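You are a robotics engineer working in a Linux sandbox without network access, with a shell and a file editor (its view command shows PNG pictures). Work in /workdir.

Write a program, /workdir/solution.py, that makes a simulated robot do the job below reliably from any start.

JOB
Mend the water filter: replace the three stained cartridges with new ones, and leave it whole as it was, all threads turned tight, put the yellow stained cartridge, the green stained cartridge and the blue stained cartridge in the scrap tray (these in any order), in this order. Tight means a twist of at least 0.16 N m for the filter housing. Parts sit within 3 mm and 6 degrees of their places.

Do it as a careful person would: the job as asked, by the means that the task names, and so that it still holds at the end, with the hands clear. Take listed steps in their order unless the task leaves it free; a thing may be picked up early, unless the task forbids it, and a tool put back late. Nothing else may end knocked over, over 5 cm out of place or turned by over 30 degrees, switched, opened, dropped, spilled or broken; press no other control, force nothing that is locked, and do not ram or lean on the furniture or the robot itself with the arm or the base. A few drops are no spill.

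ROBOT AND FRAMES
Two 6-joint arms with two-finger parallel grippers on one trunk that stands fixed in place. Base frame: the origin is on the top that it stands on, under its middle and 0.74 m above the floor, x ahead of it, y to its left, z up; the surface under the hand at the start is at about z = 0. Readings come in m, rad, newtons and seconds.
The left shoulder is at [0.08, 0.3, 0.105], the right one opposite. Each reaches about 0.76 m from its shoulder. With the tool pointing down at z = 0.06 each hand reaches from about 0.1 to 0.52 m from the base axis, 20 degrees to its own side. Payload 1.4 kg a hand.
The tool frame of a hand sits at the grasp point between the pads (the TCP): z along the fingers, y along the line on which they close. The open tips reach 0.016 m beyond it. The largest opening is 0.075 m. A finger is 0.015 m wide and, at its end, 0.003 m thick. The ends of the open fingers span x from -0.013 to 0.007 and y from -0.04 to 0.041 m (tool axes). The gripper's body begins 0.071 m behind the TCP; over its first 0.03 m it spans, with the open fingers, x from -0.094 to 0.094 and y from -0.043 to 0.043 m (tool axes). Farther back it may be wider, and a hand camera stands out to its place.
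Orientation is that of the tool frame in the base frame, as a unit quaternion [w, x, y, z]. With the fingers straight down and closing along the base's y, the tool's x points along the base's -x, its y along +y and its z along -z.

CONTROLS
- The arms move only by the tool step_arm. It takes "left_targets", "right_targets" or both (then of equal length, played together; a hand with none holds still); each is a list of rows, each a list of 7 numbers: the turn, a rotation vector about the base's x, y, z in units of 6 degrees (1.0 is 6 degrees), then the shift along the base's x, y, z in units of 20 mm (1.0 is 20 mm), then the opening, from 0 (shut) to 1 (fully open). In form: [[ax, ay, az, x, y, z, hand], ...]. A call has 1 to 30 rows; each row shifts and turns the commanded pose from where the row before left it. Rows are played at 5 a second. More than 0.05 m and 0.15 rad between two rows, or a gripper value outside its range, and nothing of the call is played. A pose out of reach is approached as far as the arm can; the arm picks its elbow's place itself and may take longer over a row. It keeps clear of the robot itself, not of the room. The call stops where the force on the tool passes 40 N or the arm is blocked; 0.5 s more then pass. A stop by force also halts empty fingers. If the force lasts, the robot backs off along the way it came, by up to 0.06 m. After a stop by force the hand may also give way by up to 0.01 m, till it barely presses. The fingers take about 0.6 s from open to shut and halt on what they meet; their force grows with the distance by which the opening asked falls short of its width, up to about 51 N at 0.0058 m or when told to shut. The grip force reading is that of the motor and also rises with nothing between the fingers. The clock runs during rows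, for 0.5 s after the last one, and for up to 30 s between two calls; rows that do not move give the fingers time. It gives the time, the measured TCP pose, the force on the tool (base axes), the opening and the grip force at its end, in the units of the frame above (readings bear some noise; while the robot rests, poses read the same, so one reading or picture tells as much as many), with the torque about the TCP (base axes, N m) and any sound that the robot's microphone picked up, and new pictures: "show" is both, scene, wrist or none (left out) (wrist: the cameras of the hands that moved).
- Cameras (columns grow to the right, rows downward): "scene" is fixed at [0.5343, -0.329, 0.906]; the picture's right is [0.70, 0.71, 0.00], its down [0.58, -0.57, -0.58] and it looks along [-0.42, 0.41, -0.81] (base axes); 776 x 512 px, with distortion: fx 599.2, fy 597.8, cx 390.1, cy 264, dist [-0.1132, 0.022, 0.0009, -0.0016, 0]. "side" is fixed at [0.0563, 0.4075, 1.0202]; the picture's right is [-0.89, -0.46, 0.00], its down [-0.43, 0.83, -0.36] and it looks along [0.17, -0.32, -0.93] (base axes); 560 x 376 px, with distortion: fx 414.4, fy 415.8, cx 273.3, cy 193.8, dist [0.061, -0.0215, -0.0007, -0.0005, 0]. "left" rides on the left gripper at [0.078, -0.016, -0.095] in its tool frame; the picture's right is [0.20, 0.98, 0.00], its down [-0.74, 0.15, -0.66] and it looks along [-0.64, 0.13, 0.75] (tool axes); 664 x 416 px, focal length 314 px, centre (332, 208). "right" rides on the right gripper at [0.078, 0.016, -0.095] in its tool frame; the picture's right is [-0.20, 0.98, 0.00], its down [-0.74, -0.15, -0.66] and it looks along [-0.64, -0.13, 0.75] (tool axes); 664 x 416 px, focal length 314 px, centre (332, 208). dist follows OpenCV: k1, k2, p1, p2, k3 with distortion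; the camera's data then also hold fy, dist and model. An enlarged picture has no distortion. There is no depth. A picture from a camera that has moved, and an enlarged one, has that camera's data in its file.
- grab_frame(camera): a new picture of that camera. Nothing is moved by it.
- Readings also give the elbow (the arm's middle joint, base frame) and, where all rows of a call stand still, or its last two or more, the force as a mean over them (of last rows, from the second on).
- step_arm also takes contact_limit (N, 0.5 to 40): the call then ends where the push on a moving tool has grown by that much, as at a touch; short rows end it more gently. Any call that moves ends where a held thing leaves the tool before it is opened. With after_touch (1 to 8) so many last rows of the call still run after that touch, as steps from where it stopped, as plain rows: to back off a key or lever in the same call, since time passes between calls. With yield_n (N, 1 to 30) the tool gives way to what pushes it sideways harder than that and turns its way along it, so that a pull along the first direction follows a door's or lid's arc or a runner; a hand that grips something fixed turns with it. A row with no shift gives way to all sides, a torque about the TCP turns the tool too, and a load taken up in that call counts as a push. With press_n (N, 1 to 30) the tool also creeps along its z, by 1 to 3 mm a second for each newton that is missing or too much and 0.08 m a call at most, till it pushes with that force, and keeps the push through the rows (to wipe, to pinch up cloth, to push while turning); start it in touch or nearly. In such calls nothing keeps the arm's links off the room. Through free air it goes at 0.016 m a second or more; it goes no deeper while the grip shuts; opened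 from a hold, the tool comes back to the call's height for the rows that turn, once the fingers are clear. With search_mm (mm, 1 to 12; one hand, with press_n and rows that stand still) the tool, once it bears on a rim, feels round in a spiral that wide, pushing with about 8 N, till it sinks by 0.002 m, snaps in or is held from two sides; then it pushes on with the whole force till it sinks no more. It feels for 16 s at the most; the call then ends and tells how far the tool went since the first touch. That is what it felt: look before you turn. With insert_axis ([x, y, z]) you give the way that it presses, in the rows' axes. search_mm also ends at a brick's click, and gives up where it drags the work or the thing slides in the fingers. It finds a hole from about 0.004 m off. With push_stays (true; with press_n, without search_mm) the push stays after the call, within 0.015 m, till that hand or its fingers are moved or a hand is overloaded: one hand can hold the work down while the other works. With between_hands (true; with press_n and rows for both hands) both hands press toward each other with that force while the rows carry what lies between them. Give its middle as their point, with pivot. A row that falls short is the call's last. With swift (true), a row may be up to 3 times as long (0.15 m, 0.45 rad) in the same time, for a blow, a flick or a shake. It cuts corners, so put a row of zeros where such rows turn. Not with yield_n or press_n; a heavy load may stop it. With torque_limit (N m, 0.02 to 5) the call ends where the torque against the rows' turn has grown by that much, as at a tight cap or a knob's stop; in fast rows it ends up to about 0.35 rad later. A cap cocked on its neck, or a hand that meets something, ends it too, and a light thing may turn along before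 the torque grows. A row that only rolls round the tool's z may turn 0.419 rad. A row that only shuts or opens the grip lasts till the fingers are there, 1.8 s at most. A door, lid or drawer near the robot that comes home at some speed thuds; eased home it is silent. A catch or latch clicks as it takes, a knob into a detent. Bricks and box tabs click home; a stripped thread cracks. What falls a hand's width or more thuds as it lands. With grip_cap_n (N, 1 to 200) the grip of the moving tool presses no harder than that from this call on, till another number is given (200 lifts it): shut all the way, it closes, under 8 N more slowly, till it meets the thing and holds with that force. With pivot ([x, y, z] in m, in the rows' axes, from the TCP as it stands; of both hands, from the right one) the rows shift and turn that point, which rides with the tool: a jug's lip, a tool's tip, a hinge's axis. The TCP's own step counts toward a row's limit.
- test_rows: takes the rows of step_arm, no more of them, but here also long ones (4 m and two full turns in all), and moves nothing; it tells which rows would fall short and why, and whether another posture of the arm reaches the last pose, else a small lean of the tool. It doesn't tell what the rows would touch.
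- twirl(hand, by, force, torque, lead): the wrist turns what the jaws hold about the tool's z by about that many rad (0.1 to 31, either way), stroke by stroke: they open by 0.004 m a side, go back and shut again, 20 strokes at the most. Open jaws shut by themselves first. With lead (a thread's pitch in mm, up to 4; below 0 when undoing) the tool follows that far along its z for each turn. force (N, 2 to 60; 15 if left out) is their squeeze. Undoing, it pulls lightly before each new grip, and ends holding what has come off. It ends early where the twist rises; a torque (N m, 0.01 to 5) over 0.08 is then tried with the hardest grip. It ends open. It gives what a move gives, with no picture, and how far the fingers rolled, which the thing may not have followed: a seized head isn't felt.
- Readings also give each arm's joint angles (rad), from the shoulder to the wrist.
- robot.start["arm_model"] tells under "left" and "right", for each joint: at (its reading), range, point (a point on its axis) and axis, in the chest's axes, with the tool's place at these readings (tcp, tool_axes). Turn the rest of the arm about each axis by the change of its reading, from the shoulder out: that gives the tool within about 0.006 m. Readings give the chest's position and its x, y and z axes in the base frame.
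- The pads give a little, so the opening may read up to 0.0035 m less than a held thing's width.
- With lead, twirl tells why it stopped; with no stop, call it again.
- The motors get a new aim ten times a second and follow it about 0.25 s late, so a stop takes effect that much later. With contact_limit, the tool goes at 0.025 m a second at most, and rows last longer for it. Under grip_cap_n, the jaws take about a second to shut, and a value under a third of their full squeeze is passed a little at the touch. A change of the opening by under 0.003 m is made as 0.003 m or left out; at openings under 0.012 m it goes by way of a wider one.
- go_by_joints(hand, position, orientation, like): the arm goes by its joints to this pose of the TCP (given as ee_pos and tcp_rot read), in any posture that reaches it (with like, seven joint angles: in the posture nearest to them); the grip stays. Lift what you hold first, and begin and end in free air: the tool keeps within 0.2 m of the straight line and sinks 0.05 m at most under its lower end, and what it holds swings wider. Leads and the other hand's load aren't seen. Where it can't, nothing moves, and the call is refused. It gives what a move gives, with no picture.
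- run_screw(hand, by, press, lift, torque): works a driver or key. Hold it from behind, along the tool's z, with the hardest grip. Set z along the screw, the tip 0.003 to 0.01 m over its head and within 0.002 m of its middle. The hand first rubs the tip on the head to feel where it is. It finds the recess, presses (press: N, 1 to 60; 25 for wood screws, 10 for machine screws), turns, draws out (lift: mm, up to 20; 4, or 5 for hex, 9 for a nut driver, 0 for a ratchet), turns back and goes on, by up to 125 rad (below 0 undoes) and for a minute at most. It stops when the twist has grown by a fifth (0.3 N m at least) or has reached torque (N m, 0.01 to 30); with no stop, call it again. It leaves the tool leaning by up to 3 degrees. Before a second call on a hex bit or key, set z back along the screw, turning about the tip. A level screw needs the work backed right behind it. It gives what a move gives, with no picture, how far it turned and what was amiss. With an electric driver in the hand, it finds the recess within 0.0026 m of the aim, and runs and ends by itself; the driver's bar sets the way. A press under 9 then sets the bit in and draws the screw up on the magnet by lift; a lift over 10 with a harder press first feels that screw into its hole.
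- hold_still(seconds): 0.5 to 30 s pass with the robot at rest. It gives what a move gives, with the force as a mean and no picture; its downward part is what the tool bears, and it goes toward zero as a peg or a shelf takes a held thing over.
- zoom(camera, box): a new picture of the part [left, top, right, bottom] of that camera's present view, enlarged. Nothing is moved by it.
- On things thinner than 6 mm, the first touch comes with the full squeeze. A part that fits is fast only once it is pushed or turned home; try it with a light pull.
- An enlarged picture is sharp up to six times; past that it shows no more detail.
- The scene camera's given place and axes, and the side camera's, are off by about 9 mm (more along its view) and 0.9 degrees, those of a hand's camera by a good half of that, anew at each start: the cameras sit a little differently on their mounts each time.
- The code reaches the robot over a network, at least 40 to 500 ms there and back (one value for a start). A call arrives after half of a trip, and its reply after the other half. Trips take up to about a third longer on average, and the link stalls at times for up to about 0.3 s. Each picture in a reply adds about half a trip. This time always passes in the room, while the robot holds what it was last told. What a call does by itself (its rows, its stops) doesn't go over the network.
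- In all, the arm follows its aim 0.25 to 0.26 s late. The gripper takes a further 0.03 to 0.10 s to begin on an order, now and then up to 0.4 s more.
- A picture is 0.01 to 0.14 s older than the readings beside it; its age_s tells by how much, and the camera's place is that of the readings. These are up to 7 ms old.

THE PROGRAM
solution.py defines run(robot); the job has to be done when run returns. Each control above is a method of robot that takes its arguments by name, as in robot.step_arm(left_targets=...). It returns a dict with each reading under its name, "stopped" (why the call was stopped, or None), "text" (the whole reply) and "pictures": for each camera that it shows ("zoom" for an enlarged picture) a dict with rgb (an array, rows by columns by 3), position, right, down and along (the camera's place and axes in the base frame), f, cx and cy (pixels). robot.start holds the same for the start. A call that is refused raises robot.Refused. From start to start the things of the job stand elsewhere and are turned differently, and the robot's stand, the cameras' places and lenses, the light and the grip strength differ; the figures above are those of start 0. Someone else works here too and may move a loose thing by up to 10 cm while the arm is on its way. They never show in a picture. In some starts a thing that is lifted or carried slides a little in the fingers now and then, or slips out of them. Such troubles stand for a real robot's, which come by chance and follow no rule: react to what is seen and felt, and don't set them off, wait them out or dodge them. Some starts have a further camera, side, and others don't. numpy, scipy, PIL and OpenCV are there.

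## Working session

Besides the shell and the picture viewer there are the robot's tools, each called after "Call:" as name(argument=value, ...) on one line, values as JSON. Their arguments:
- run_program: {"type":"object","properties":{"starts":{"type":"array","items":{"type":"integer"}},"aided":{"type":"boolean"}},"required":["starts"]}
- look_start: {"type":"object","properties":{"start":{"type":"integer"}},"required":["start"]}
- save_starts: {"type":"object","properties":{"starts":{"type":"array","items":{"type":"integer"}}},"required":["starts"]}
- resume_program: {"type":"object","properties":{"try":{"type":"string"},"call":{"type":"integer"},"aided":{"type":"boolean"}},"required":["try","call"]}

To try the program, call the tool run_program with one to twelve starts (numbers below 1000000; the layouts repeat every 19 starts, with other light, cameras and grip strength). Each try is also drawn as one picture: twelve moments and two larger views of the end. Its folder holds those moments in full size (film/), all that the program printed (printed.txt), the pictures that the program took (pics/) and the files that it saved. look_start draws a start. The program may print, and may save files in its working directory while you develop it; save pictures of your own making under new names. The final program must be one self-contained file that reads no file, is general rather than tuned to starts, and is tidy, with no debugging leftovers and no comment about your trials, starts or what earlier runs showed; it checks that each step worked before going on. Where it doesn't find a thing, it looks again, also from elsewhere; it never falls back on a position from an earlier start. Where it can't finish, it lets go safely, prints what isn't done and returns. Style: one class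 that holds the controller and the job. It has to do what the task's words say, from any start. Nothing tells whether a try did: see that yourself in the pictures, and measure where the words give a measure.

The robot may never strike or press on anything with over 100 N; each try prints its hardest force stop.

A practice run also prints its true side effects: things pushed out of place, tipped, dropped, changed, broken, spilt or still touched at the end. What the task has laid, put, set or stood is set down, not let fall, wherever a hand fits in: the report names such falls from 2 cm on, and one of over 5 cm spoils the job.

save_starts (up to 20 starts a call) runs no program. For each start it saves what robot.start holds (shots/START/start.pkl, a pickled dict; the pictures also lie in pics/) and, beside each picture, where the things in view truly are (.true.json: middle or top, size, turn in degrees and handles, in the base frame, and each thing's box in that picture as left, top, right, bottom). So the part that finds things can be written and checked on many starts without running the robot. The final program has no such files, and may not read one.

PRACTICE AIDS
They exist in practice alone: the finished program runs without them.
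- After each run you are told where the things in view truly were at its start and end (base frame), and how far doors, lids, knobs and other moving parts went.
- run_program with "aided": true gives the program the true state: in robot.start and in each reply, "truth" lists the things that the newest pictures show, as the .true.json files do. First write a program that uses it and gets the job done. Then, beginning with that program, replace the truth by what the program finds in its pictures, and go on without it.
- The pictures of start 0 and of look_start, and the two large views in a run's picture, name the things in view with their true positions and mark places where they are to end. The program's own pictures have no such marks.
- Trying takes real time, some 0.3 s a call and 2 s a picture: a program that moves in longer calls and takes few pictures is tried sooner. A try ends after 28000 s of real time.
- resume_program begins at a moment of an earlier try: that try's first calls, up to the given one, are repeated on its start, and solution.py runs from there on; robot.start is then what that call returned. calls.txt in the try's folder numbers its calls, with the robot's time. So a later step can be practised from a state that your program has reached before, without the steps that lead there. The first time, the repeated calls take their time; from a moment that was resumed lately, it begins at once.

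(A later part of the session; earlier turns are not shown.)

```bash
cd /workdir; cat src/a_head.py src/b_vision.py
```

```text
"""Renew the three cartridges of the water filter, then put the stained ones in the scrap tray.

Every part is a stack of coloured round bands. The fixed cameras find the parts roughly; the hand
cameras, calibrated on the filter itself, measure them again before each grasp and each insertion.
Lengths are in metres, angles in radians.
"""
from functools import partial
from itertools import product
from types import SimpleNamespace as Record

import cv2
import numpy as np
from scipy.optimize import least_squares
from scipy.spatial.transform import Rotation

UP = np.array([0., 0., 1.])
DEG = np.pi / 180

# The arms.
SIDES = {'left': 1, 'right': -1}
JOINT_LOW = np.array([-2.583, -1.536, .42, -1.536, .035, -2.059])
JOINT_HIGH = np.array([3.019, 2.059, 3.054, 1.536, 3.107, 2.059])
TOOL_DOWN = np.diag([-1., 1., -1.])
WRIST_TO_TCP = np.array([-.044, 0, -.1663])
FULL_GAP = .075
FINGERTIP = np.array([.0065, 0, .016])
FRICTION_LAG = np.array([.010, .018, .023, .026, .019, .019])
BACKLASH = .0025
FLEX = np.array([.0015, .002, .004])
# Spread of the calibration: joint offsets, shift of the base, place and turn of the camera, flex.
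MODEL_SPREAD = np.r_[np.array([2.5, 1.5, 1.5, 3, 3, 3]) * DEG, .03, .025, .015,
                     [.006] * 3, [.012] * 3, .001, .002, .003]

SPINS = np.arange(24) * 15 * DEG
TILTS = np.array([25, 30, 20, 35, 15, 40, 8, 45, 0, 52]) * DEG
REST_TURNS = np.array([65, 20, 105]) * DEG
SWEEP_TURNS = np.array([50, 0, -40, -80]) * DEG
TABLE_MIDDLE, TABLE_HALF = np.array([.25, 0, 0]), (.35, .55)

# How far a camera's given pose may be off: angle and distance.
FIXED_DOUBT, CORRECTED_DOUBT = (DEG, .012), (.3 * DEG, .003)
HAND_DOUBTS = (4.5 * DEG, .02), (2 * DEG, .012), (.15 * DEG, .0008)
# How far things may lie from where they are expected: three turns and three shifts.
STILL = np.zeros(6)
FILTER_SHIFTS = np.array([[0, 0, .015, .004, .004, 0], [0, 0, .15, .04, .04, 0]])
ON_TABLE = np.array([.003, .003, .05, .015, .015, .0015])
NEARBY = np.array([0, 0, 0, .003, .003, 0])
ON_STATION = np.array([.06, .06, .001, .003, .003, .006])
IN_FINGERS = np.array([.02, .07, .02, .005, .001, .005])
ANYHOW = np.array([.15, .15, .15, .01, .01, .006])

# The filter and its parts.
COLOURS = ('blue', 'green', 'yellow')
STATION_PITCH = .095
DECK = .034
NECK_HEIGHT = .012
SPIGOT_HEIGHT = .02
THREAD_PITCH = .003
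THREAD_TURN = 760 * DEG
THREAD_RISE = THREAD_PITCH * THREAD_TURN / (2 * np.pi)
TIGHT_TWIST = .42
CARTRIDGE_RADIUS, CARTRIDGE_LENGTH = .018, .095
HOUSING_RADIUS, HOUSING_LENGTH = .029, .118
SQUEEZE = .0044
TRAY_HALF, TRAY_RIM, TRAY_FLOOR = np.array([.1, .08]), .04, .004
# Base, tap, spout and leaflets as (centre, half size, rounding, lean), with x along the row.
FILTER_SOLIDS = [([-.027, 0, .017], [.165, .0525, .017], 0, 0),
                 ([-.167, -.021, .085], [0, 0, .085], .009, 0),
                 ([-.167, .013, .152], [0, .034, .018], .006, 0),
                 ([.23, -.165, .13], [.31, .04, .15], 0, .29),
                 ([-.8, -.165, .13], [.35, .04, .15], 0, .29)]
# Hue, its half width, and the least saturation.
HUES = {'yellow': (49, 9, .75), 'green': (125, 38, .38), 'blue': (212, 20, .38),
        'red': (3, 12, .55), 'brown': (36, 14, .3)}


# ---------------------------------------------------------------- geometry

def unit(v):
    return v / np.maximum(np.linalg.norm(v, axis=-1, keepdims=True), 1e-12)


def ramp(x, zero, one):
    return np.clip((x - zero) / (one - zero), 0, 1)


def wrap(angle):
    return (angle + np.pi) % (2 * np.pi) - np.pi


def heading(angle):
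    return np.stack([np.cos(angle), np.sin(angle), np.zeros_like(angle)], -1)


def turn(vector):
    return Rotation.from_rotvec(vector).as_matrix()


def turn_vector(matrix):
    return Rotation.from_matrix(matrix).as_rotvec()


def about(axis, angle):
    """Rotation matrices about a base axis (0, 1 or 2), for any array of angles."""
    i, j = (axis + 1) % 3, (axis + 2) % 3
    matrix = np.zeros(np.shape(angle) + (3, 3))
    matrix[..., axis, axis] = 1
    matrix[..., i, i] = matrix[..., j, j] = np.cos(angle)
    matrix[..., j, i] = np.sin(angle)
    matrix[..., i, j] = -np.sin(angle)
    return matrix


def attitude(azimuth, tilt):
    """Tool axes with the fingers leaning by tilt from straight down towards azimuth."""
    return about(2, azimuth) @ about(1, -np.asarray(tilt)) @ TOOL_DOWN


def frame(axis):
    """Axes whose z is the given one and whose y is level."""
    return about(2, np.arctan2(axis[1], axis[0])) @ about(1, np.arccos(np.clip(axis[2], -1, 1)))


def grid(centre, half, step):
    x, y = (np.arange(-(h // step), h // step + 1) * step for h in np.broadcast_to(half, 2))
    return centre + np.stack(np.meshgrid(x, y, [0.], indexing='ij'), -1).reshape(-1, 3)


def eased(count):
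    t = np.linspace(0, 1, count + 1)[1:]
    return .4 * t + .6 * t * t * (3 - 2 * t)


# ---------------------------------------------------------------- kinematics

def arm_base(side):
    return np.array([.06, side * .3, .105])


def forward(side, q):
    """TCP, tool axes and the places of shoulder, elbow and both wrist joints."""
    axes = about(2, -side * q[..., 0])
    joints = [arm_base(side) + axes @ [.02, 0, 0]]
    for angle, link in ((q[..., 1], [0, 0, .264]), (q[..., 2] - np.pi / 2, [.245, 0, .06]),
                        (q[..., 3] - np.pi / 2, [0, 0, -.074])):
        axes = axes @ about(1, angle)
        joints.append(joints[-1] + axes @ link)
    axes = axes @ about(0, side * (q[..., 4] - np.pi / 2)) @ about(2, side * q[..., 5])
    return joints[-1] + axes @ WRIST_TO_TCP, axes @ TOOL_DOWN, np.stack(joints, -2)


def inverse(side, place, axes):
    """Joint angles for a pose of the TCP; a pose out of reach gives an elbow beyond its range."""
    axes = axes @ TOOL_DOWN
    wrist = place - axes @ WRIST_TO_TCP - arm_base(side)
    yaw = np.arctan2(wrist[..., 1], wrist[..., 0])
    local = about(2, -yaw) @ axes
    pitch = np.arctan2(local[..., 0, 2], local[..., 2, 2])
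    lean = -np.arcsin(np.clip(local[..., 1, 2], -1, 1))
    roll = np.arctan2(local[..., 1, 0], local[..., 1, 1])
    out = np.hypot(wrist[..., 0], wrist[..., 1]) - .02 + .074 * np.sin(pitch)
    high = wrist[..., 2] + .074 * np.cos(pitch)
    upper, fore = .264, np.hypot(.245, .06)
    cosine = (out ** 2 + high ** 2 - upper ** 2 - fore ** 2) / (2 * upper * fore)
    bend = np.arccos(np.clip(cosine, -1, 1))
    shoulder = np.arctan2(out, high) - np.arctan2(fore * np.sin(bend), upper + fore * np.cos(bend))
    elbow = np.where(cosine < .98, bend + np.arctan2(.06, .245), -1)
    return np.stack([-side * yaw, shoulder, elbow, pitch + np.pi - shoulder - elbow,
                     np.pi / 2 + side * lean, side * roll], -1)


def joint_margin(q):
    return np.minimum(q - JOINT_LOW, JOINT_HIGH - q).min(-1)


def sag(side, q, flex):
    """How far the three pitch joints give under the weight of the links beyond them."""
    _, axes, joints = forward(side, q)
    outward = heading(-side * q[..., 0])
    reach = (joints * outward[..., None, :]).sum(-1)
    hand = reach[..., 3] + .07 * (axes[..., 2] * outward).sum(-1)
    give = np.zeros(q.shape)
    mass, moment = 1.1, .4 * reach[..., 3] + .7 * hand
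    for link, weight in ((2, .4), (1, 1.), (0, 1.3)):
        mass += weight
        moment = moment + weight * (reach[..., link] + reach[..., link + 1]) / 2
        give[..., link + 1] = flex[link] * 9.8 * (moment - mass * reach[..., link])
    return give


def true_pose(side, q, model):
    place, axes, joints = forward(side, q + model[:6] + sag(side, q, FLEX + model[15:]))
    return place + model[6:9], axes, joints + model[6:9]


def true_angles(side, place, axes, model):
    q = inverse(side, place - model[6:9], axes) - model[:6]
    return q - sag(side, q, FLEX + model[15:])


def camera_mount(side, model):
    """Place and axes of the hand camera in the tool frame."""
    along = unit(np.array([-.6431, .1333 * side, .7541]))
    right = unit(np.cross(along, UP))
    axes = np.column_stack([right, np.cross(along, right), along])
    return np.array([.0776, -.016 * side, -.0946]) + model[9:12], turn(model[12:15]) @ axes


# ---------------------------------------------------------------- shapes

def cartridge_bands(colour, pleats):
    """Bands are (radius, low, high, colour), measured along the axis from the foot."""
    cuts = (0, .011, .027, .068, .084, CARTRIDGE_LENGTH)
    return [(CARTRIDGE_RADIUS, cuts[i], cuts[i + 1], (colour, pleats)[i % 2]) for i in range(5)]


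HOUSING_BANDS = [(HOUSING_RADIUS, 0, .016, 'white'), (HOUSING_RADIUS, .0977, .115, 'white'),
                 (.0263, .115, HOUSING_LENGTH, 'white')]


def part(bands, foot, axis=UP):
    return Record(bands=bands, foot=np.array(foot, float), axis=np.array(axis, float))


def ring(colour, foot):
    return part([(.0373, 0, 0, colour)], foot)


def middle(item):
    return item.foot + item.axis * item.bands[-1][2] / 2


def carried(item, place, axes):
    """A part given in the axes of a frame, in the axes that the frame is given in."""
    return part(item.bands, place + axes @ item.foot, axes @ item.axis)


def seen_from(item, place, axes):
    return carried(item, -place @ axes, axes.T)


def finger_parts(gap):
    bands = [(.006, 0, .015, 'dark'), (.012, .015, .04, 'dark'), (.022, .04, .1, 'dark')]
    return [part(bands, [0, s * (gap / 2 + .003), .016], unit(np.array([-.1, s * .15, -1])))
            for s in (-1, 1)]


def circle(item, eye, radius, heights, angles):
    """Points round a part; the angles count from the side that faces the eye."""
    offset = eye - item.foot
    near = unit(offset - (offset @ item.axis) * item.axis)
    radial = np.outer(np.cos(angles), near) + np.outer(np.sin(angles), np.cross(item.axis, near))
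    return (item.foot + radius * radial[:, None] + np.outer(heights, item.axis)).reshape(-1, 3)


def hidden(points, eye, parts):
    """Which points lie behind a band of one of the parts."""
    bands = np.array([(*item.foot, *item.axis, *band[:3]) for item in parts
                      for band in item.bands if band[2] > band[1]]).reshape(-1, 9)
    foot, axis, (radius, low, high) = bands[:, :3], bands[:, 3:6], bands[:, 6:].T
    sight = eye - points
    height, rise = points @ axis.T - (foot * axis).sum(1), sight @ axis.T + 1e-9
    a = (sight * sight).sum(-1)[..., None] - rise ** 2 + 1e-12
    b = (points * sight).sum(-1)[..., None] - sight @ foot.T - height * rise
    c = (points * points).sum(-1)[..., None] - 2 * points @ foot.T + (foot * foot).sum(1)
    square = b * b - a * (c - height ** 2 - (radius - .0006) ** 2)
    root = np.sqrt(np.maximum(square, 0))
    ends = (low + .0003 - height) / rise, (high - .0003 - height) / rise
    enter = np.maximum(np.maximum((-b - root) / a, np.minimum(*ends)), 0)
    leave = np.minimum(np.minimum((-b + root) / a, np.maximum(*ends)), 1)
    return ((square > 0) & (enter < leave)).any(-1)


def outlines(eye, item):
    """The edges of a part as (points, tangents, outward directions, colour inside, outside)."""
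    axis, found = item.axis, []
    level = (eye - item.foot) @ axis
    distance = np.linalg.norm(eye - item.foot - level * axis)

    def arc(radius, height, first, last, outward, inside, outside):
        angles = np.linspace(first, last, int((last - first) * radius / .0035) + 2)
        points = circle(item, eye, radius, [height], angles)
        radial = (points - item.foot - height * axis) / radius
        found.append((points, np.cross(axis, radial),
                      radial if outward is None else 0 * radial + outward, inside, outside))

    for i, (radius, low, high, colour) in enumerate(item.bands):
        if high == low:
            arc(radius, low, 0, 6.2, None, colour, 'pale')
            continue
        limb = np.arccos(min(radius / max(distance, 1e-3), .9))
        for angle in (-limb, limb) if high - low > .008 and colour == item.bands[0][3] else ():
            heights = np.linspace(low + .002, high - .002, int((high - low) / .003))
            points = circle(item, eye, radius, heights, [angle])
            found.append((points, 0 * points + axis,
                          unit(points - item.foot - np.outer(heights, axis)), colour, None))
        for height, sign in ((low, -1), (high, 1)):
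            beyond = item.bands[i + sign] if 0 <= i + sign < len(item.bands) else None
            if beyond and height in beyond[1:3]:
                if colour in COLOURS:
                    arc(radius, height, .25 - limb, limb - .25, sign * axis, colour, beyond[3])
            elif (level - height) * sign < 0:
                arc(radius, height, .25 - limb, limb - .25, sign * axis, colour, None)
            else:
                arc(radius, height, limb + .15, 2 * np.pi - limb - .15, None, colour, None)
    return found


def probes(eye, item):
    """Groups of (points, colour, wanted, apparent width): where a colour shows, or must not."""
    around = partial(circle, item, eye)
    steep = unit(eye - middle(item)) @ item.axis
    radius, _, length, colour = item.bands[-1]
    if not length:
        angles = np.linspace(-2.4, 2.4, 13)
        return [(around(radius - .004, [0], angles), colour, True, .008),
                (around(radius + .006, [0], angles), 'pale', True, .008)]
    groups, beside = [], []
    for size, low, high, shade in item.bands:
        if high - low > .008:
            heights = np.linspace(low, high, 8)[[1, 6]] if high - low > .03 else [(low + high) / 2]
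            groups.append((around(size, heights, np.linspace(-.9, .9, 5)), shade, True,
                           (high - low) * np.sqrt(1 - steep ** 2)))
            if shade == colour:
                beside.append(around(size + .007, heights, [-1.5, 1.5]))
    end = [length if steep > 0 else 0]
    face = abs(unit(eye - item.foot - end[0] * item.axis) @ item.axis)
    if colour != 'white':
        groups.append((around(.002, end, np.arange(3) * 2.1), 'dark', True, .01 * face))
    if colour != 'white' or steep > 0:
        groups.append((around(.72 * radius, end, np.arange(7) * .9), colour, True, radius * face))
    if colour == 'white':
        beside.append(around(radius, [.04, .06, .08], [-1.1, 1.1]))
    if colour != 'white' or middle(item)[2] < HOUSING_LENGTH / 2 + TRAY_FLOOR:
        beyond = around(radius + .009, end, np.linspace(1.8, 4.5, 6))
        groups += [(np.vstack(beside), colour, False, .01), (beyond, colour, False, .01 * face)]
    if colour == 'white' and item.foot[2] < TRAY_FLOOR and upright(item):
        groups += [(around(.038, [0], first + np.arange(5) * .4), 'table', True, .01)
                   for first in (-2.8, -.8, 1.2)]
        groups.append((around(.003, [.016], np.arange(3) * 2.1), 'table', True, .04 * (steep - .6)))
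    return groups


def tray_probes(eye, centre, angle):
    axes, along = about(2, angle), np.linspace(-.85, .85, 7)[:, None]
    groups = []
    for i, sign in product((0, 1), (-1, 1)):
        outward, beside = sign * axes[:, i], along * TRAY_HALF[1 - i] * axes[:, 1 - i]
        edge = centre + TRAY_HALF[i] * outward + beside
< truncated lines 350-373 >
...       ramp(saturation, .22, .32) * ramp(saturation + 2 * value, 1.5, 1.7))
    if colour == 'green':
        vivid = np.maximum(vivid * ramp(greenness, .22, .3), ramp(greenness, .32, .42))
    if colour == 'brown':
        vivid = ramp(saturation, .22, .32) * ramp(saturation, .92, .8) * ramp(value, .85, .7)
    return (ramp(np.abs((hue - centre + 180) % 360 - 180), half + 6, half) * vivid
            * ramp(value, .08, .16))


def make_view(picture, doubt, name):
    u, _, v = np.linalg.svd(np.column_stack([picture[k] for k in ('right', 'down', 'along')]))
    return Record(rgb=np.float32(picture['rgb']), eye=np.array(picture['position'], float),
                  axes=u @ v, focal=np.array([picture['f'], picture.get('fy', picture['f'])]),
                  centre=np.array([picture['cx'], picture['cy']]) - .5, doubt=doubt,
                  lens=np.array(picture.get('dist', np.zeros(5)), float),
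                  name=name, maps={}, blinds=[])


def project(view, points):
    local = (points - view.eye) @ view.axes
    x, y = np.moveaxis(np.clip(local[..., :2] / np.maximum(local[..., 2:], 1e-6), -9, 9), -1, 0)
    if view.lens.any():
        k1, k2, p1, p2, k3 = view.lens
        r2 = np.minimum(x * x + y * y, 1)
        radial = 1 + r2 * (k1 + r2 * (k2 + r2 * k3))
        x, y = (x * radial + 2 * p1 * x * y + p2 * (r2 + 2 * x * x),
                y * radial + p1 * (r2 + 2 * y * y) + 2 * p2 * x * y)
    return np.stack([x, y], -1) * view.focal + view.centre


def inside(view, pixels, border=1):
    return ((pixels > border) & (pixels < np.array(view.rgb.shape[1::-1]) - 1 - border)).all(-1)


def sample(image, pixels):
    flat = np.float32(pixels).reshape(1, -1, 2)
    values = [cv2.remap(image, flat[:, i:i + 30000], None, cv2.INTER_LINEAR,
                        borderMode=cv2.BORDER_REPLICATE)[0] for i in range(0, flat.shape[1], 30000)]
    return np.concatenate(values).reshape(pixels.shape[:-1] + image.shape[2:])


def shows(view, colour, points):
    """How well the colour shows at the points; 0 outside the picture."""
    if colour not in view.maps:
        view.maps[colour] = np.float32(likeness(view.rgb, colour))
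    pixels = project(view, points)
    return sample(view.maps[colour], pixels) * inside(view, pixels)


def visible(view, groups, blinds):
    """The probes that nothing hides, each group with its weight in place of its width."""
    points = np.vstack([group[0] for group in groups])
    free = np.split(~hidden(points, view.eye, [*blinds, *view.blinds]),
                    np.cumsum([len(group[0]) for group in groups])[:-1])
    scale = view.focal[0] / np.linalg.norm(view.eye - points.mean(0))
    return [(points[mask], colour, wanted, ramp(width * scale, 1, 5))
            for (points, colour, wanted, width), mask in zip(groups, free) if mask.sum() > 1]


def part_probes(view, parts, others=()):
    groups = [group for item in parts for group in probes(view.eye, item)]
    return visible(view, groups, [*parts, *others])


def agreement(view, groups, place=lambda points: points):
    """From 0 to 1, for each way of placing the probes: how well they fit the picture."""
    logs, weights, wanted_weights = 0, 1e-6, 0
    for points, colour, wanted, weight in groups:
        points = place(points)
        seen = inside(view, project(view, points)).mean(-1)
        share = shows(view, colour, points).mean(-1) / np.maximum(seen, 1e-6)
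        weight = weight * np.minimum(2 * seen, 1)
        logs = logs + weight * np.log(.08 + .92 * np.clip(share if wanted else 1 - share, 0, 1))
        weights, wanted_weights = weights + weight, wanted_weights + wanted * weight
    return np.exp(logs / weights) * ramp(wanted_weights, .5, 1.8)


def match(view, groups_at, places):
    """Agreement at each of the places, with the probes that groups_at makes for a place nearby."""
    scores, cells = np.zeros(len(places)), np.round(places / .08)
    for cell in np.unique(cells, axis=0):
        members = (cells == cell).all(1)
        centre = places[members].mean(0)
        shifts = (places[members] - centre)[:, None]
        scores[members] = agreement(view, groups_at(centre), lambda points: points + shifts)
    return scores


def sightings(view, bands, centres, axes, others, count):
    """The best few (score, part) for a thing with its middle at any centre, along any axis."""
    colour, half, found = bands[0][3], bands[-1][2] / 2, []
    for axis in axes:
        ends = [centres + sign * (half - .006) * axis for sign in (-1, 1)]
        feet = centres[np.maximum(*(shows(view, colour, end) for end in ends)) > .3] - half * axis
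        scores = match(view, lambda foot: part_probes(view, [part(bands, foot, axis)], others), feet)
        found += [(scores[i], part(bands, feet[i], axis)) for i in np.argsort(-scores)[:200]]
    best = []
    for score, item in sorted(found, key=lambda pair: -pair[0]):
        if len(best) < count and all(np.linalg.norm(middle(item) - middle(other)) > .04
                                     for _, other in best):
            best.append((score, item))
    return best


def sight_filter(view):
    """The best (score, foot of the middle station, heading of the row) in a picture."""
    step = .004
    feet = grid(TABLE_MIDDLE + DECK * UP, TABLE_HALF, step)
    shape = tuple(len(np.unique(feet[:, k])) for k in (0, 1))
    maps = []
    for colour in COLOURS:
        def groups_at(foot):
            return part_probes(view, [ring(colour, foot), part(HOUSING_BANDS, foot)])

        rim = feet[:, None] + .033 * heading(SPINS[::2])
        likely = shows(view, colour, rim).sum(1) > 1
        scores = np.zeros(len(feet), np.float32)
        scores[likely] = match(view, groups_at, feet[likely])
        maps.append(np.log(.15 + cv2.dilate(scores.reshape(shape), np.ones((2, 2)))))
    best = (0, None, None)
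    for angle in np.arange(0, 360, 2) * DEG:
        shift = np.round(STATION_PITCH / step * heading(angle)[:2]).astype(int)
        total = sum(np.roll(scores, shift * (1 - k), (0, 1)) for k, scores in enumerate(maps))
        if np.exp(total.max() / 3) - .15 > best[0]:
            best = (np.exp(total.max() / 3) - .15, feet[total.argmax()], angle)
    return best


def sight_tray(view, others, expected=None):
    """The best (score, centre, heading) of the tray: anywhere, or near where it is expected."""
    def scan(centre, half, step, angles, cost):
        centres, best = grid(centre, half, step), (0, centre, angles[0])
        if not cost:
            centres = centres[shows(view, 'red', centres + TRAY_RIM * UP) > .3]
        for angle in angles if len(centres) else ():
            scores = match(view, lambda at: visible(view, tray_probes(view.eye, at, angle), others),
                           centres)
            scores -= cost * (np.linalg.norm(centres - centre, axis=1)
                              + .1 * abs(angle - angles.mean()))
            if scores.max() > best[0]:
                best = (scores.max(), centres[scores.argmax()], angle)
        return best

    centre, angle = ((expected.centre, expected.angle) if expected
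                     else scan(TABLE_MIDDLE, TABLE_HALF, .012, SPINS[:12], 0)[1:])
    return scan(centre, .021, .003, angle + np.arange(-9, 10, 3) * DEG, 2 * bool(expected))


def bare(view, places, radius):
    """Which places on the table show nothing but its colour for the radius around them."""
    offsets = np.vstack([share * radius * heading(SPINS[::3]) for share in (.2, .6, 1)])
    pixels = project(view, places[:, None] + offsets)
    colours = sample(cv2.GaussianBlur(view.rgb, (0, 0), 1), pixels) + 1
    level = colours.sum(-1)
    tint, within = colours / level[..., None], inside(view, pixels)
    if within.sum() < 100:
        return np.zeros(len(places), bool)
    same = np.abs(tint - np.median(tint[within], 0)).max(-1) < .035
    return (within & same & (np.abs(np.log(level / np.median(level[within]))) < .6)).mean(1) > .9


def moved(points, pivot, motion):
    """Points after a turn about the pivot and a shift; motion may be a list of motions."""
    spin = np.swapaxes(turn(motion[..., :3]), -1, -2)
    return (points - pivot) @ spin + (pivot + motion[..., 3:])[..., None, :]


def unmoved(points, pivot, motion):
    return (points - pivot - motion[3:]) @ turn(motion[:3]) + pivot


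def moved_part(item, pivot, motion):
    foot, tip = moved(np.array([item.foot, item.foot + item.axis]), pivot, motion)
    return part(item.bands, foot, tip - foot)


def coarse_motion(view, groups, pivot, prior):
    """A wide random search for the motion of the probes that best explains the colours."""
    random, weight = np.random.default_rng(0), np.linalg.inv(prior)
    mean, spread = np.zeros(6), prior
    for count in [3000] + [300] * 7:
        motions = random.multivariate_normal(mean, spread, count)
        scores = (agreement(view, groups, lambda points: moved(points, pivot, motions))
                  * np.exp(-.01 * (motions @ weight * motions).sum(1)))
        best = motions[np.argsort(-scores)[:25]]
        mean, spread = best.mean(0), 1.4 * np.cov(best.T) + 1e-4 * prior
    return mean


def find_edges(view, parts, others, reach):
    """Seek each outline point within reach pixels: points, their pixels, normals, number sought."""
    steps = np.arange(-reach - 4, reach + 4.1, .5)
    count = len(steps) - 16
    found, sought = [(np.zeros((0, 3)), np.zeros((0, 2)), np.zeros((0, 2)))], 0
    for points, tangents, outward, colour, beyond in (
            edge for item in parts for edge in outlines(view.eye, item)):
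        free = (inside(view, project(view, points), 3)
                & ~hidden(points, view.eye, [*parts, *others, *view.blinds]))
        if not free.any():
            continue
        points, pixels = points[free], project(view, points[free])
        along = unit(project(view, points + 1e-4 * tangents[free]) - pixels)
        normal = along[:, ::-1] * [-1, 1]
        normal *= np.sign(((project(view, points + 1e-4 * outward[free]) - pixels)
                           * normal).sum(1, keepdims=True))
        lines = pixels[:, None] + steps[:, None] * normal[:, None]
        profile = sum(sample(view.rgb, lines + k * along[:, None]) for k in (-1, 0, 1)) / 3
        inner, outer = ((profile[:, k:k + count] + profile[:, k + 2:k + 2 + count]) / 2
                        for k in (3, 11))
        fits = likeness(inner, colour) * (likeness(outer, beyond) if beyond else 1)
        if colour != 'white':
            fits = fits * (1 - likeness(outer, colour))
        slope = np.linalg.norm(profile[:, 6:6 + count] - profile[:, 10:10 + count], axis=-1)
        score = (fits * np.minimum(slope, 40 + .25 * slope)
                 * np.exp(-.5 * (steps[8:-8] / (.9 * reach)) ** 2))
        rows, best = np.arange(len(points)), score.argmax(1)
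        first, change = inner[rows, best][:, None], (outer - inner)[rows, best][:, None]
        window = profile[rows[:, None], best[:, None] + np.arange(4, 13)] - first
        crossed = np.clip((window * change).sum(-1) / ((change * change).sum(-1) + 1e-6), 0, 1)
        offset = steps[best + 8] + .5 * (.5 - crossed).sum(1)
        good = (score[rows, best] > 10) & (fits[rows, best] > .4) & (best > 0) & (best < count - 1)
        found.append((points[good], (pixels + offset[:, None] * normal)[good], normal[good]))
        sought += len(points)
    return (*map(np.vstack, zip(*found)), sought)


def camera_spread(lever, doubt):
    """Covariance of the motion that a point at lever from a doubtful camera seems to make."""
    modes = np.diag(np.repeat(doubt, 3))
    modes[3:, :3] = np.cross(modes[:3, :3], lever).T
    return modes @ modes.T


def fit(view, parts, freedom, others=(), wide=False, axes=np.eye(3), pivot=None):
    """Lay the outlines of the parts on the edges of the picture.

    The motion found is shared between the parts, by their freedom along the axes, and the camera,
    by its doubt. The result holds the parts and the view, both corrected.
    """
    pivot = np.mean([middle(item) for item in parts], 0) if pivot is None else pivot
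    modes = np.kron(np.eye(2), axes) * freedom
    prior = modes @ modes.T + camera_spread(pivot - view.eye, view.doubt)
    weight = np.linalg.inv(prior)
    motion = coarse_motion(view, part_probes(view, parts, others), pivot, prior) if wide else STILL

    def result(motion):
        own, seen = modes @ modes.T @ weight @ motion, Record(**vars(view))
        seen.eye = moved(unmoved(view.eye, pivot, motion), pivot, own)[0]
        seen.axes = turn(own[:3]) @ turn(motion[:3]).T @ view.axes
        seen.blinds = [carried(seen_from(item, view.eye, view.axes), seen.eye, seen.axes)
                       for item in view.blinds]
        return own, seen, [moved_part(item, pivot, own) for item in parts]

    for reach in (10, 6, 4, 2.5, 2):
        own, seen, placed = result(motion)
        points, pixels, normals, sought = find_edges(seen, placed, others, reach)
        points = unmoved(points, pivot, own)
        for _ in range(5):
            trials = motion + np.vstack([STILL, 1e-5 * np.eye(6)])
            misses = ((project(view, moved(points, pivot, trials)) - pixels) * normals).sum(-1)
            slopes = (misses[1:] - misses[0]) / 1e-5
            weighted = slopes / (1 + (misses[0] / (.25 * reach)) ** 2) / 1.5 ** 2
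            certainty = weighted @ slopes.T
            motion = motion - np.linalg.solve(certainty + weight,
                                              weighted @ misses[0] + weight @ motion)
    _, seen, placed = result(motion)
    edges = int((np.abs(misses[0]) < 1).sum())
    return Record(parts=placed, view=seen, pivot=pivot, certainty=certainty, edges=edges,
                  sought=sought, share=edges / max(sought, 1),
                  score=float(agreement(seen, part_probes(seen, placed, others))))


def fingertips(brightest):
    """Pixels of both fingertips, from the brightest value that each pixel has shown."""
    grey = cv2.GaussianBlur(np.float32(brightest), (0, 0), .7)
    dark = np.percentile(grey[200:330, 150:520], 10)
    light = np.percentile(grey[90:220, 180:480], 70)
    mask = cv2.morphologyEx(np.uint8(grey < (dark + light) / 2), cv2.MORPH_OPEN, np.ones((3, 3)))
    tips = []
    for left, right in ((170, 332), (332, 500)):
        count, labels, stats, _ = cv2.connectedComponentsWithStats(mask[100:260, left:right])
        rooted = [i for i in range(1, count) if stats[i, 1] + stats[i, 3] == 160 and stats[i, 1]]
        if not rooted:
            return None
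        rows, columns = np.nonzero(labels == max(rooted, key=lambda i: stats[i, 4]))
        x, y = columns[rows <= rows.min() + 1].mean() + left, rows.min() + 100.
        column = cv2.getRectSubPix(grey, (1, 11), (float(x), float(y)))[:, 0]
        low, span = column[-3:].mean(), max(column[:3].mean() - column[-3:].mean(), 1)
        tips.append((x, y - 5.5 + np.clip((column - low) / span, 0, 1).sum()))
    return np.array(tips)
```

```bash
cd /workdir; sed -n 135,172p src/b_vision.py; cat src/c_room.py
```

```text
    return groups


def tray_probes(eye, centre, angle):
    axes, along = about(2, angle), np.linspace(-.85, .85, 7)[:, None]
    groups = []
    for i, sign in product((0, 1), (-1, 1)):
        outward, beside = sign * axes[:, i], along * TRAY_HALF[1 - i] * axes[:, 1 - i]
        edge = centre + TRAY_HALF[i] * outward + beside
        wall_shows = (eye - edge[3]) @ outward > 0
        groups += [(edge - .007 * outward + TRAY_RIM * UP, 'red', True, .01),
                   (edge + .007 * outward + (0 if wall_shows else TRAY_RIM) * UP, 'red', False, .01)]
    return groups + [(grid(centre + TRAY_RIM * UP, .05, .025), 'red', True, .01)] * 2


# ---------------------------------------------------------------- pictures

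def likeness(rgb, colour):
    """From 0 to 1: how well each pixel fits the colour. The table is a pale green."""
    hsv = cv2.cvtColor(np.float32(rgb).reshape(-1, 1, 3) / 255, cv2.COLOR_RGB2HSV)
    hue, saturation, value = np.moveaxis(hsv.reshape(rgb.shape), -1, 0)
    greenness = rgb @ [-1.5, 3, -1.5] / (rgb.sum(-1) + 1)
    if colour == 'white':
        return ramp(saturation, .28, .16) * ramp(value, .22, .4) * ramp(greenness, .17, .11)
    if colour == 'pale':
        return ramp(saturation, .38, .24) * ramp(value, .22, .36)
    if colour == 'table':
        return ramp(greenness, .07, .12) * ramp(greenness, .45, .32)
    if colour == 'dark':
        return ramp(value, .5, .3)
    centre, half, least = HUES[colour]
    vivid = np.maximum(ramp(saturation, least - .06, least + .06),
                       ramp(saturation, .22, .32) * ramp(saturation + 2 * value, 1.5, 1.7))
    if colour == 'green':
        vivid = np.maximum(vivid * ramp(greenness, .22, .3), ramp(greenness, .32, .42))
    if colour == 'brown':
        vivid = ramp(saturation, .22, .32) * ramp(saturation, .92, .8) * ramp(value, .85, .7)
    return (ramp(np.abs((hue - centre + 180) % 360 - 180), half + 6, half) * vivid


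# ---------------------------------------------------------------- room to move

def solid(centre, half, radius=0., axes=np.eye(3)):
    """A box whose edges along z are rounded by radius; with no width of its own, a cylinder."""
    return np.r_[axes.T.ravel(), centre @ axes, half, radius]


def column(foot, radius, height, axis=UP):
    return solid(foot + axis * height / 2, [0, 0, height / 2], radius, frame(axis))


def distance(points, solids):
    """From each point to the nearest of the solids; below zero inside one."""
    def corner(a, b):
        return np.hypot(np.maximum(a, 0), np.maximum(b, 0)) + np.minimum(np.maximum(a, b), 0)

    solids = np.float32(solids)
    local = np.float32(points).reshape(-1, 3) @ solids[:, :9].reshape(-1, 3).T
    x, y, z = (np.abs(local.reshape(-1, len(solids), 3) - solids[:, 9:12]) - solids[:, 12:15]).T
    return corner(corner(x, y) - solids[:, 15:], z).min(0).reshape(points.shape[:-1])


def hand_balls(side, gap):
    """Balls (x, y, z, radius) in the tool frame that cover fingers, gripper and camera."""
    finger = ((-.003, .003, .009, .008), (-.004, .004, -.012, .011), (-.008, .007, -.035, .016),
              (-.008, .008, -.06, .022))
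    return np.array([(x, s * (gap / 2 + y), z, r) for x, y, z, r in finger for s in (-1, 1)]
                    + [(.076, -side * .016, -.1, .025), (.04, 0, -.11, .02),
                       (-.025, 0, -.11, .043), (-.065, 0, -.11, .04), (-.044, 0, -.166, .045)])


def load_balls(item):
    radius, length = item.bands[0][0], item.bands[-1][2]
    rims = circle(item, item.foot + frame(item.axis)[:, 0], radius - .004, [.004, length - .004],
                  SPINS[::3])
    core = item.foot + np.outer(np.linspace(radius, length - radius, 4), item.axis)
    return np.vstack([np.c_[rims, np.full(len(rims), .004)], np.c_[core, np.full(4, radius)]])


def marks(parts):
    """Points all over the parts, to judge how much of them a camera would see."""
    return np.vstack([circle(item, item.foot + frame(item.axis)[:, 0], item.bands[0][0],
                             np.linspace(0, item.bands[-1][2], 3), SPINS[::6]) for item in parts])


def grasp_of(thing, tilt):
    """Where the thing lies in the tool frame when the fingers hold it with that tilt."""
    axis = UP @ attitude(0., tilt)
    return part(thing.bands, -axis * thing.grip_height, axis)


def make_thing(name, colour, bands, grip_depth):
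    return Record(name=name, colour=colour, bands=bands, foot=None, axis=UP, site=None,
                  seated=False, radius=bands[0][0], length=bands[-1][2],
                  grip_height=bands[-1][2] - grip_depth)


def upright(item):
    return item.axis[2] > .8


def upright_pose(grasp, axes, target):
    """The tool pose nearest to the axes that has the grasped thing at the target."""
    axes = turn(np.cross(axes @ grasp.axis, target.axis)) @ axes
    return target.foot - axes @ grasp.foot, axes
```

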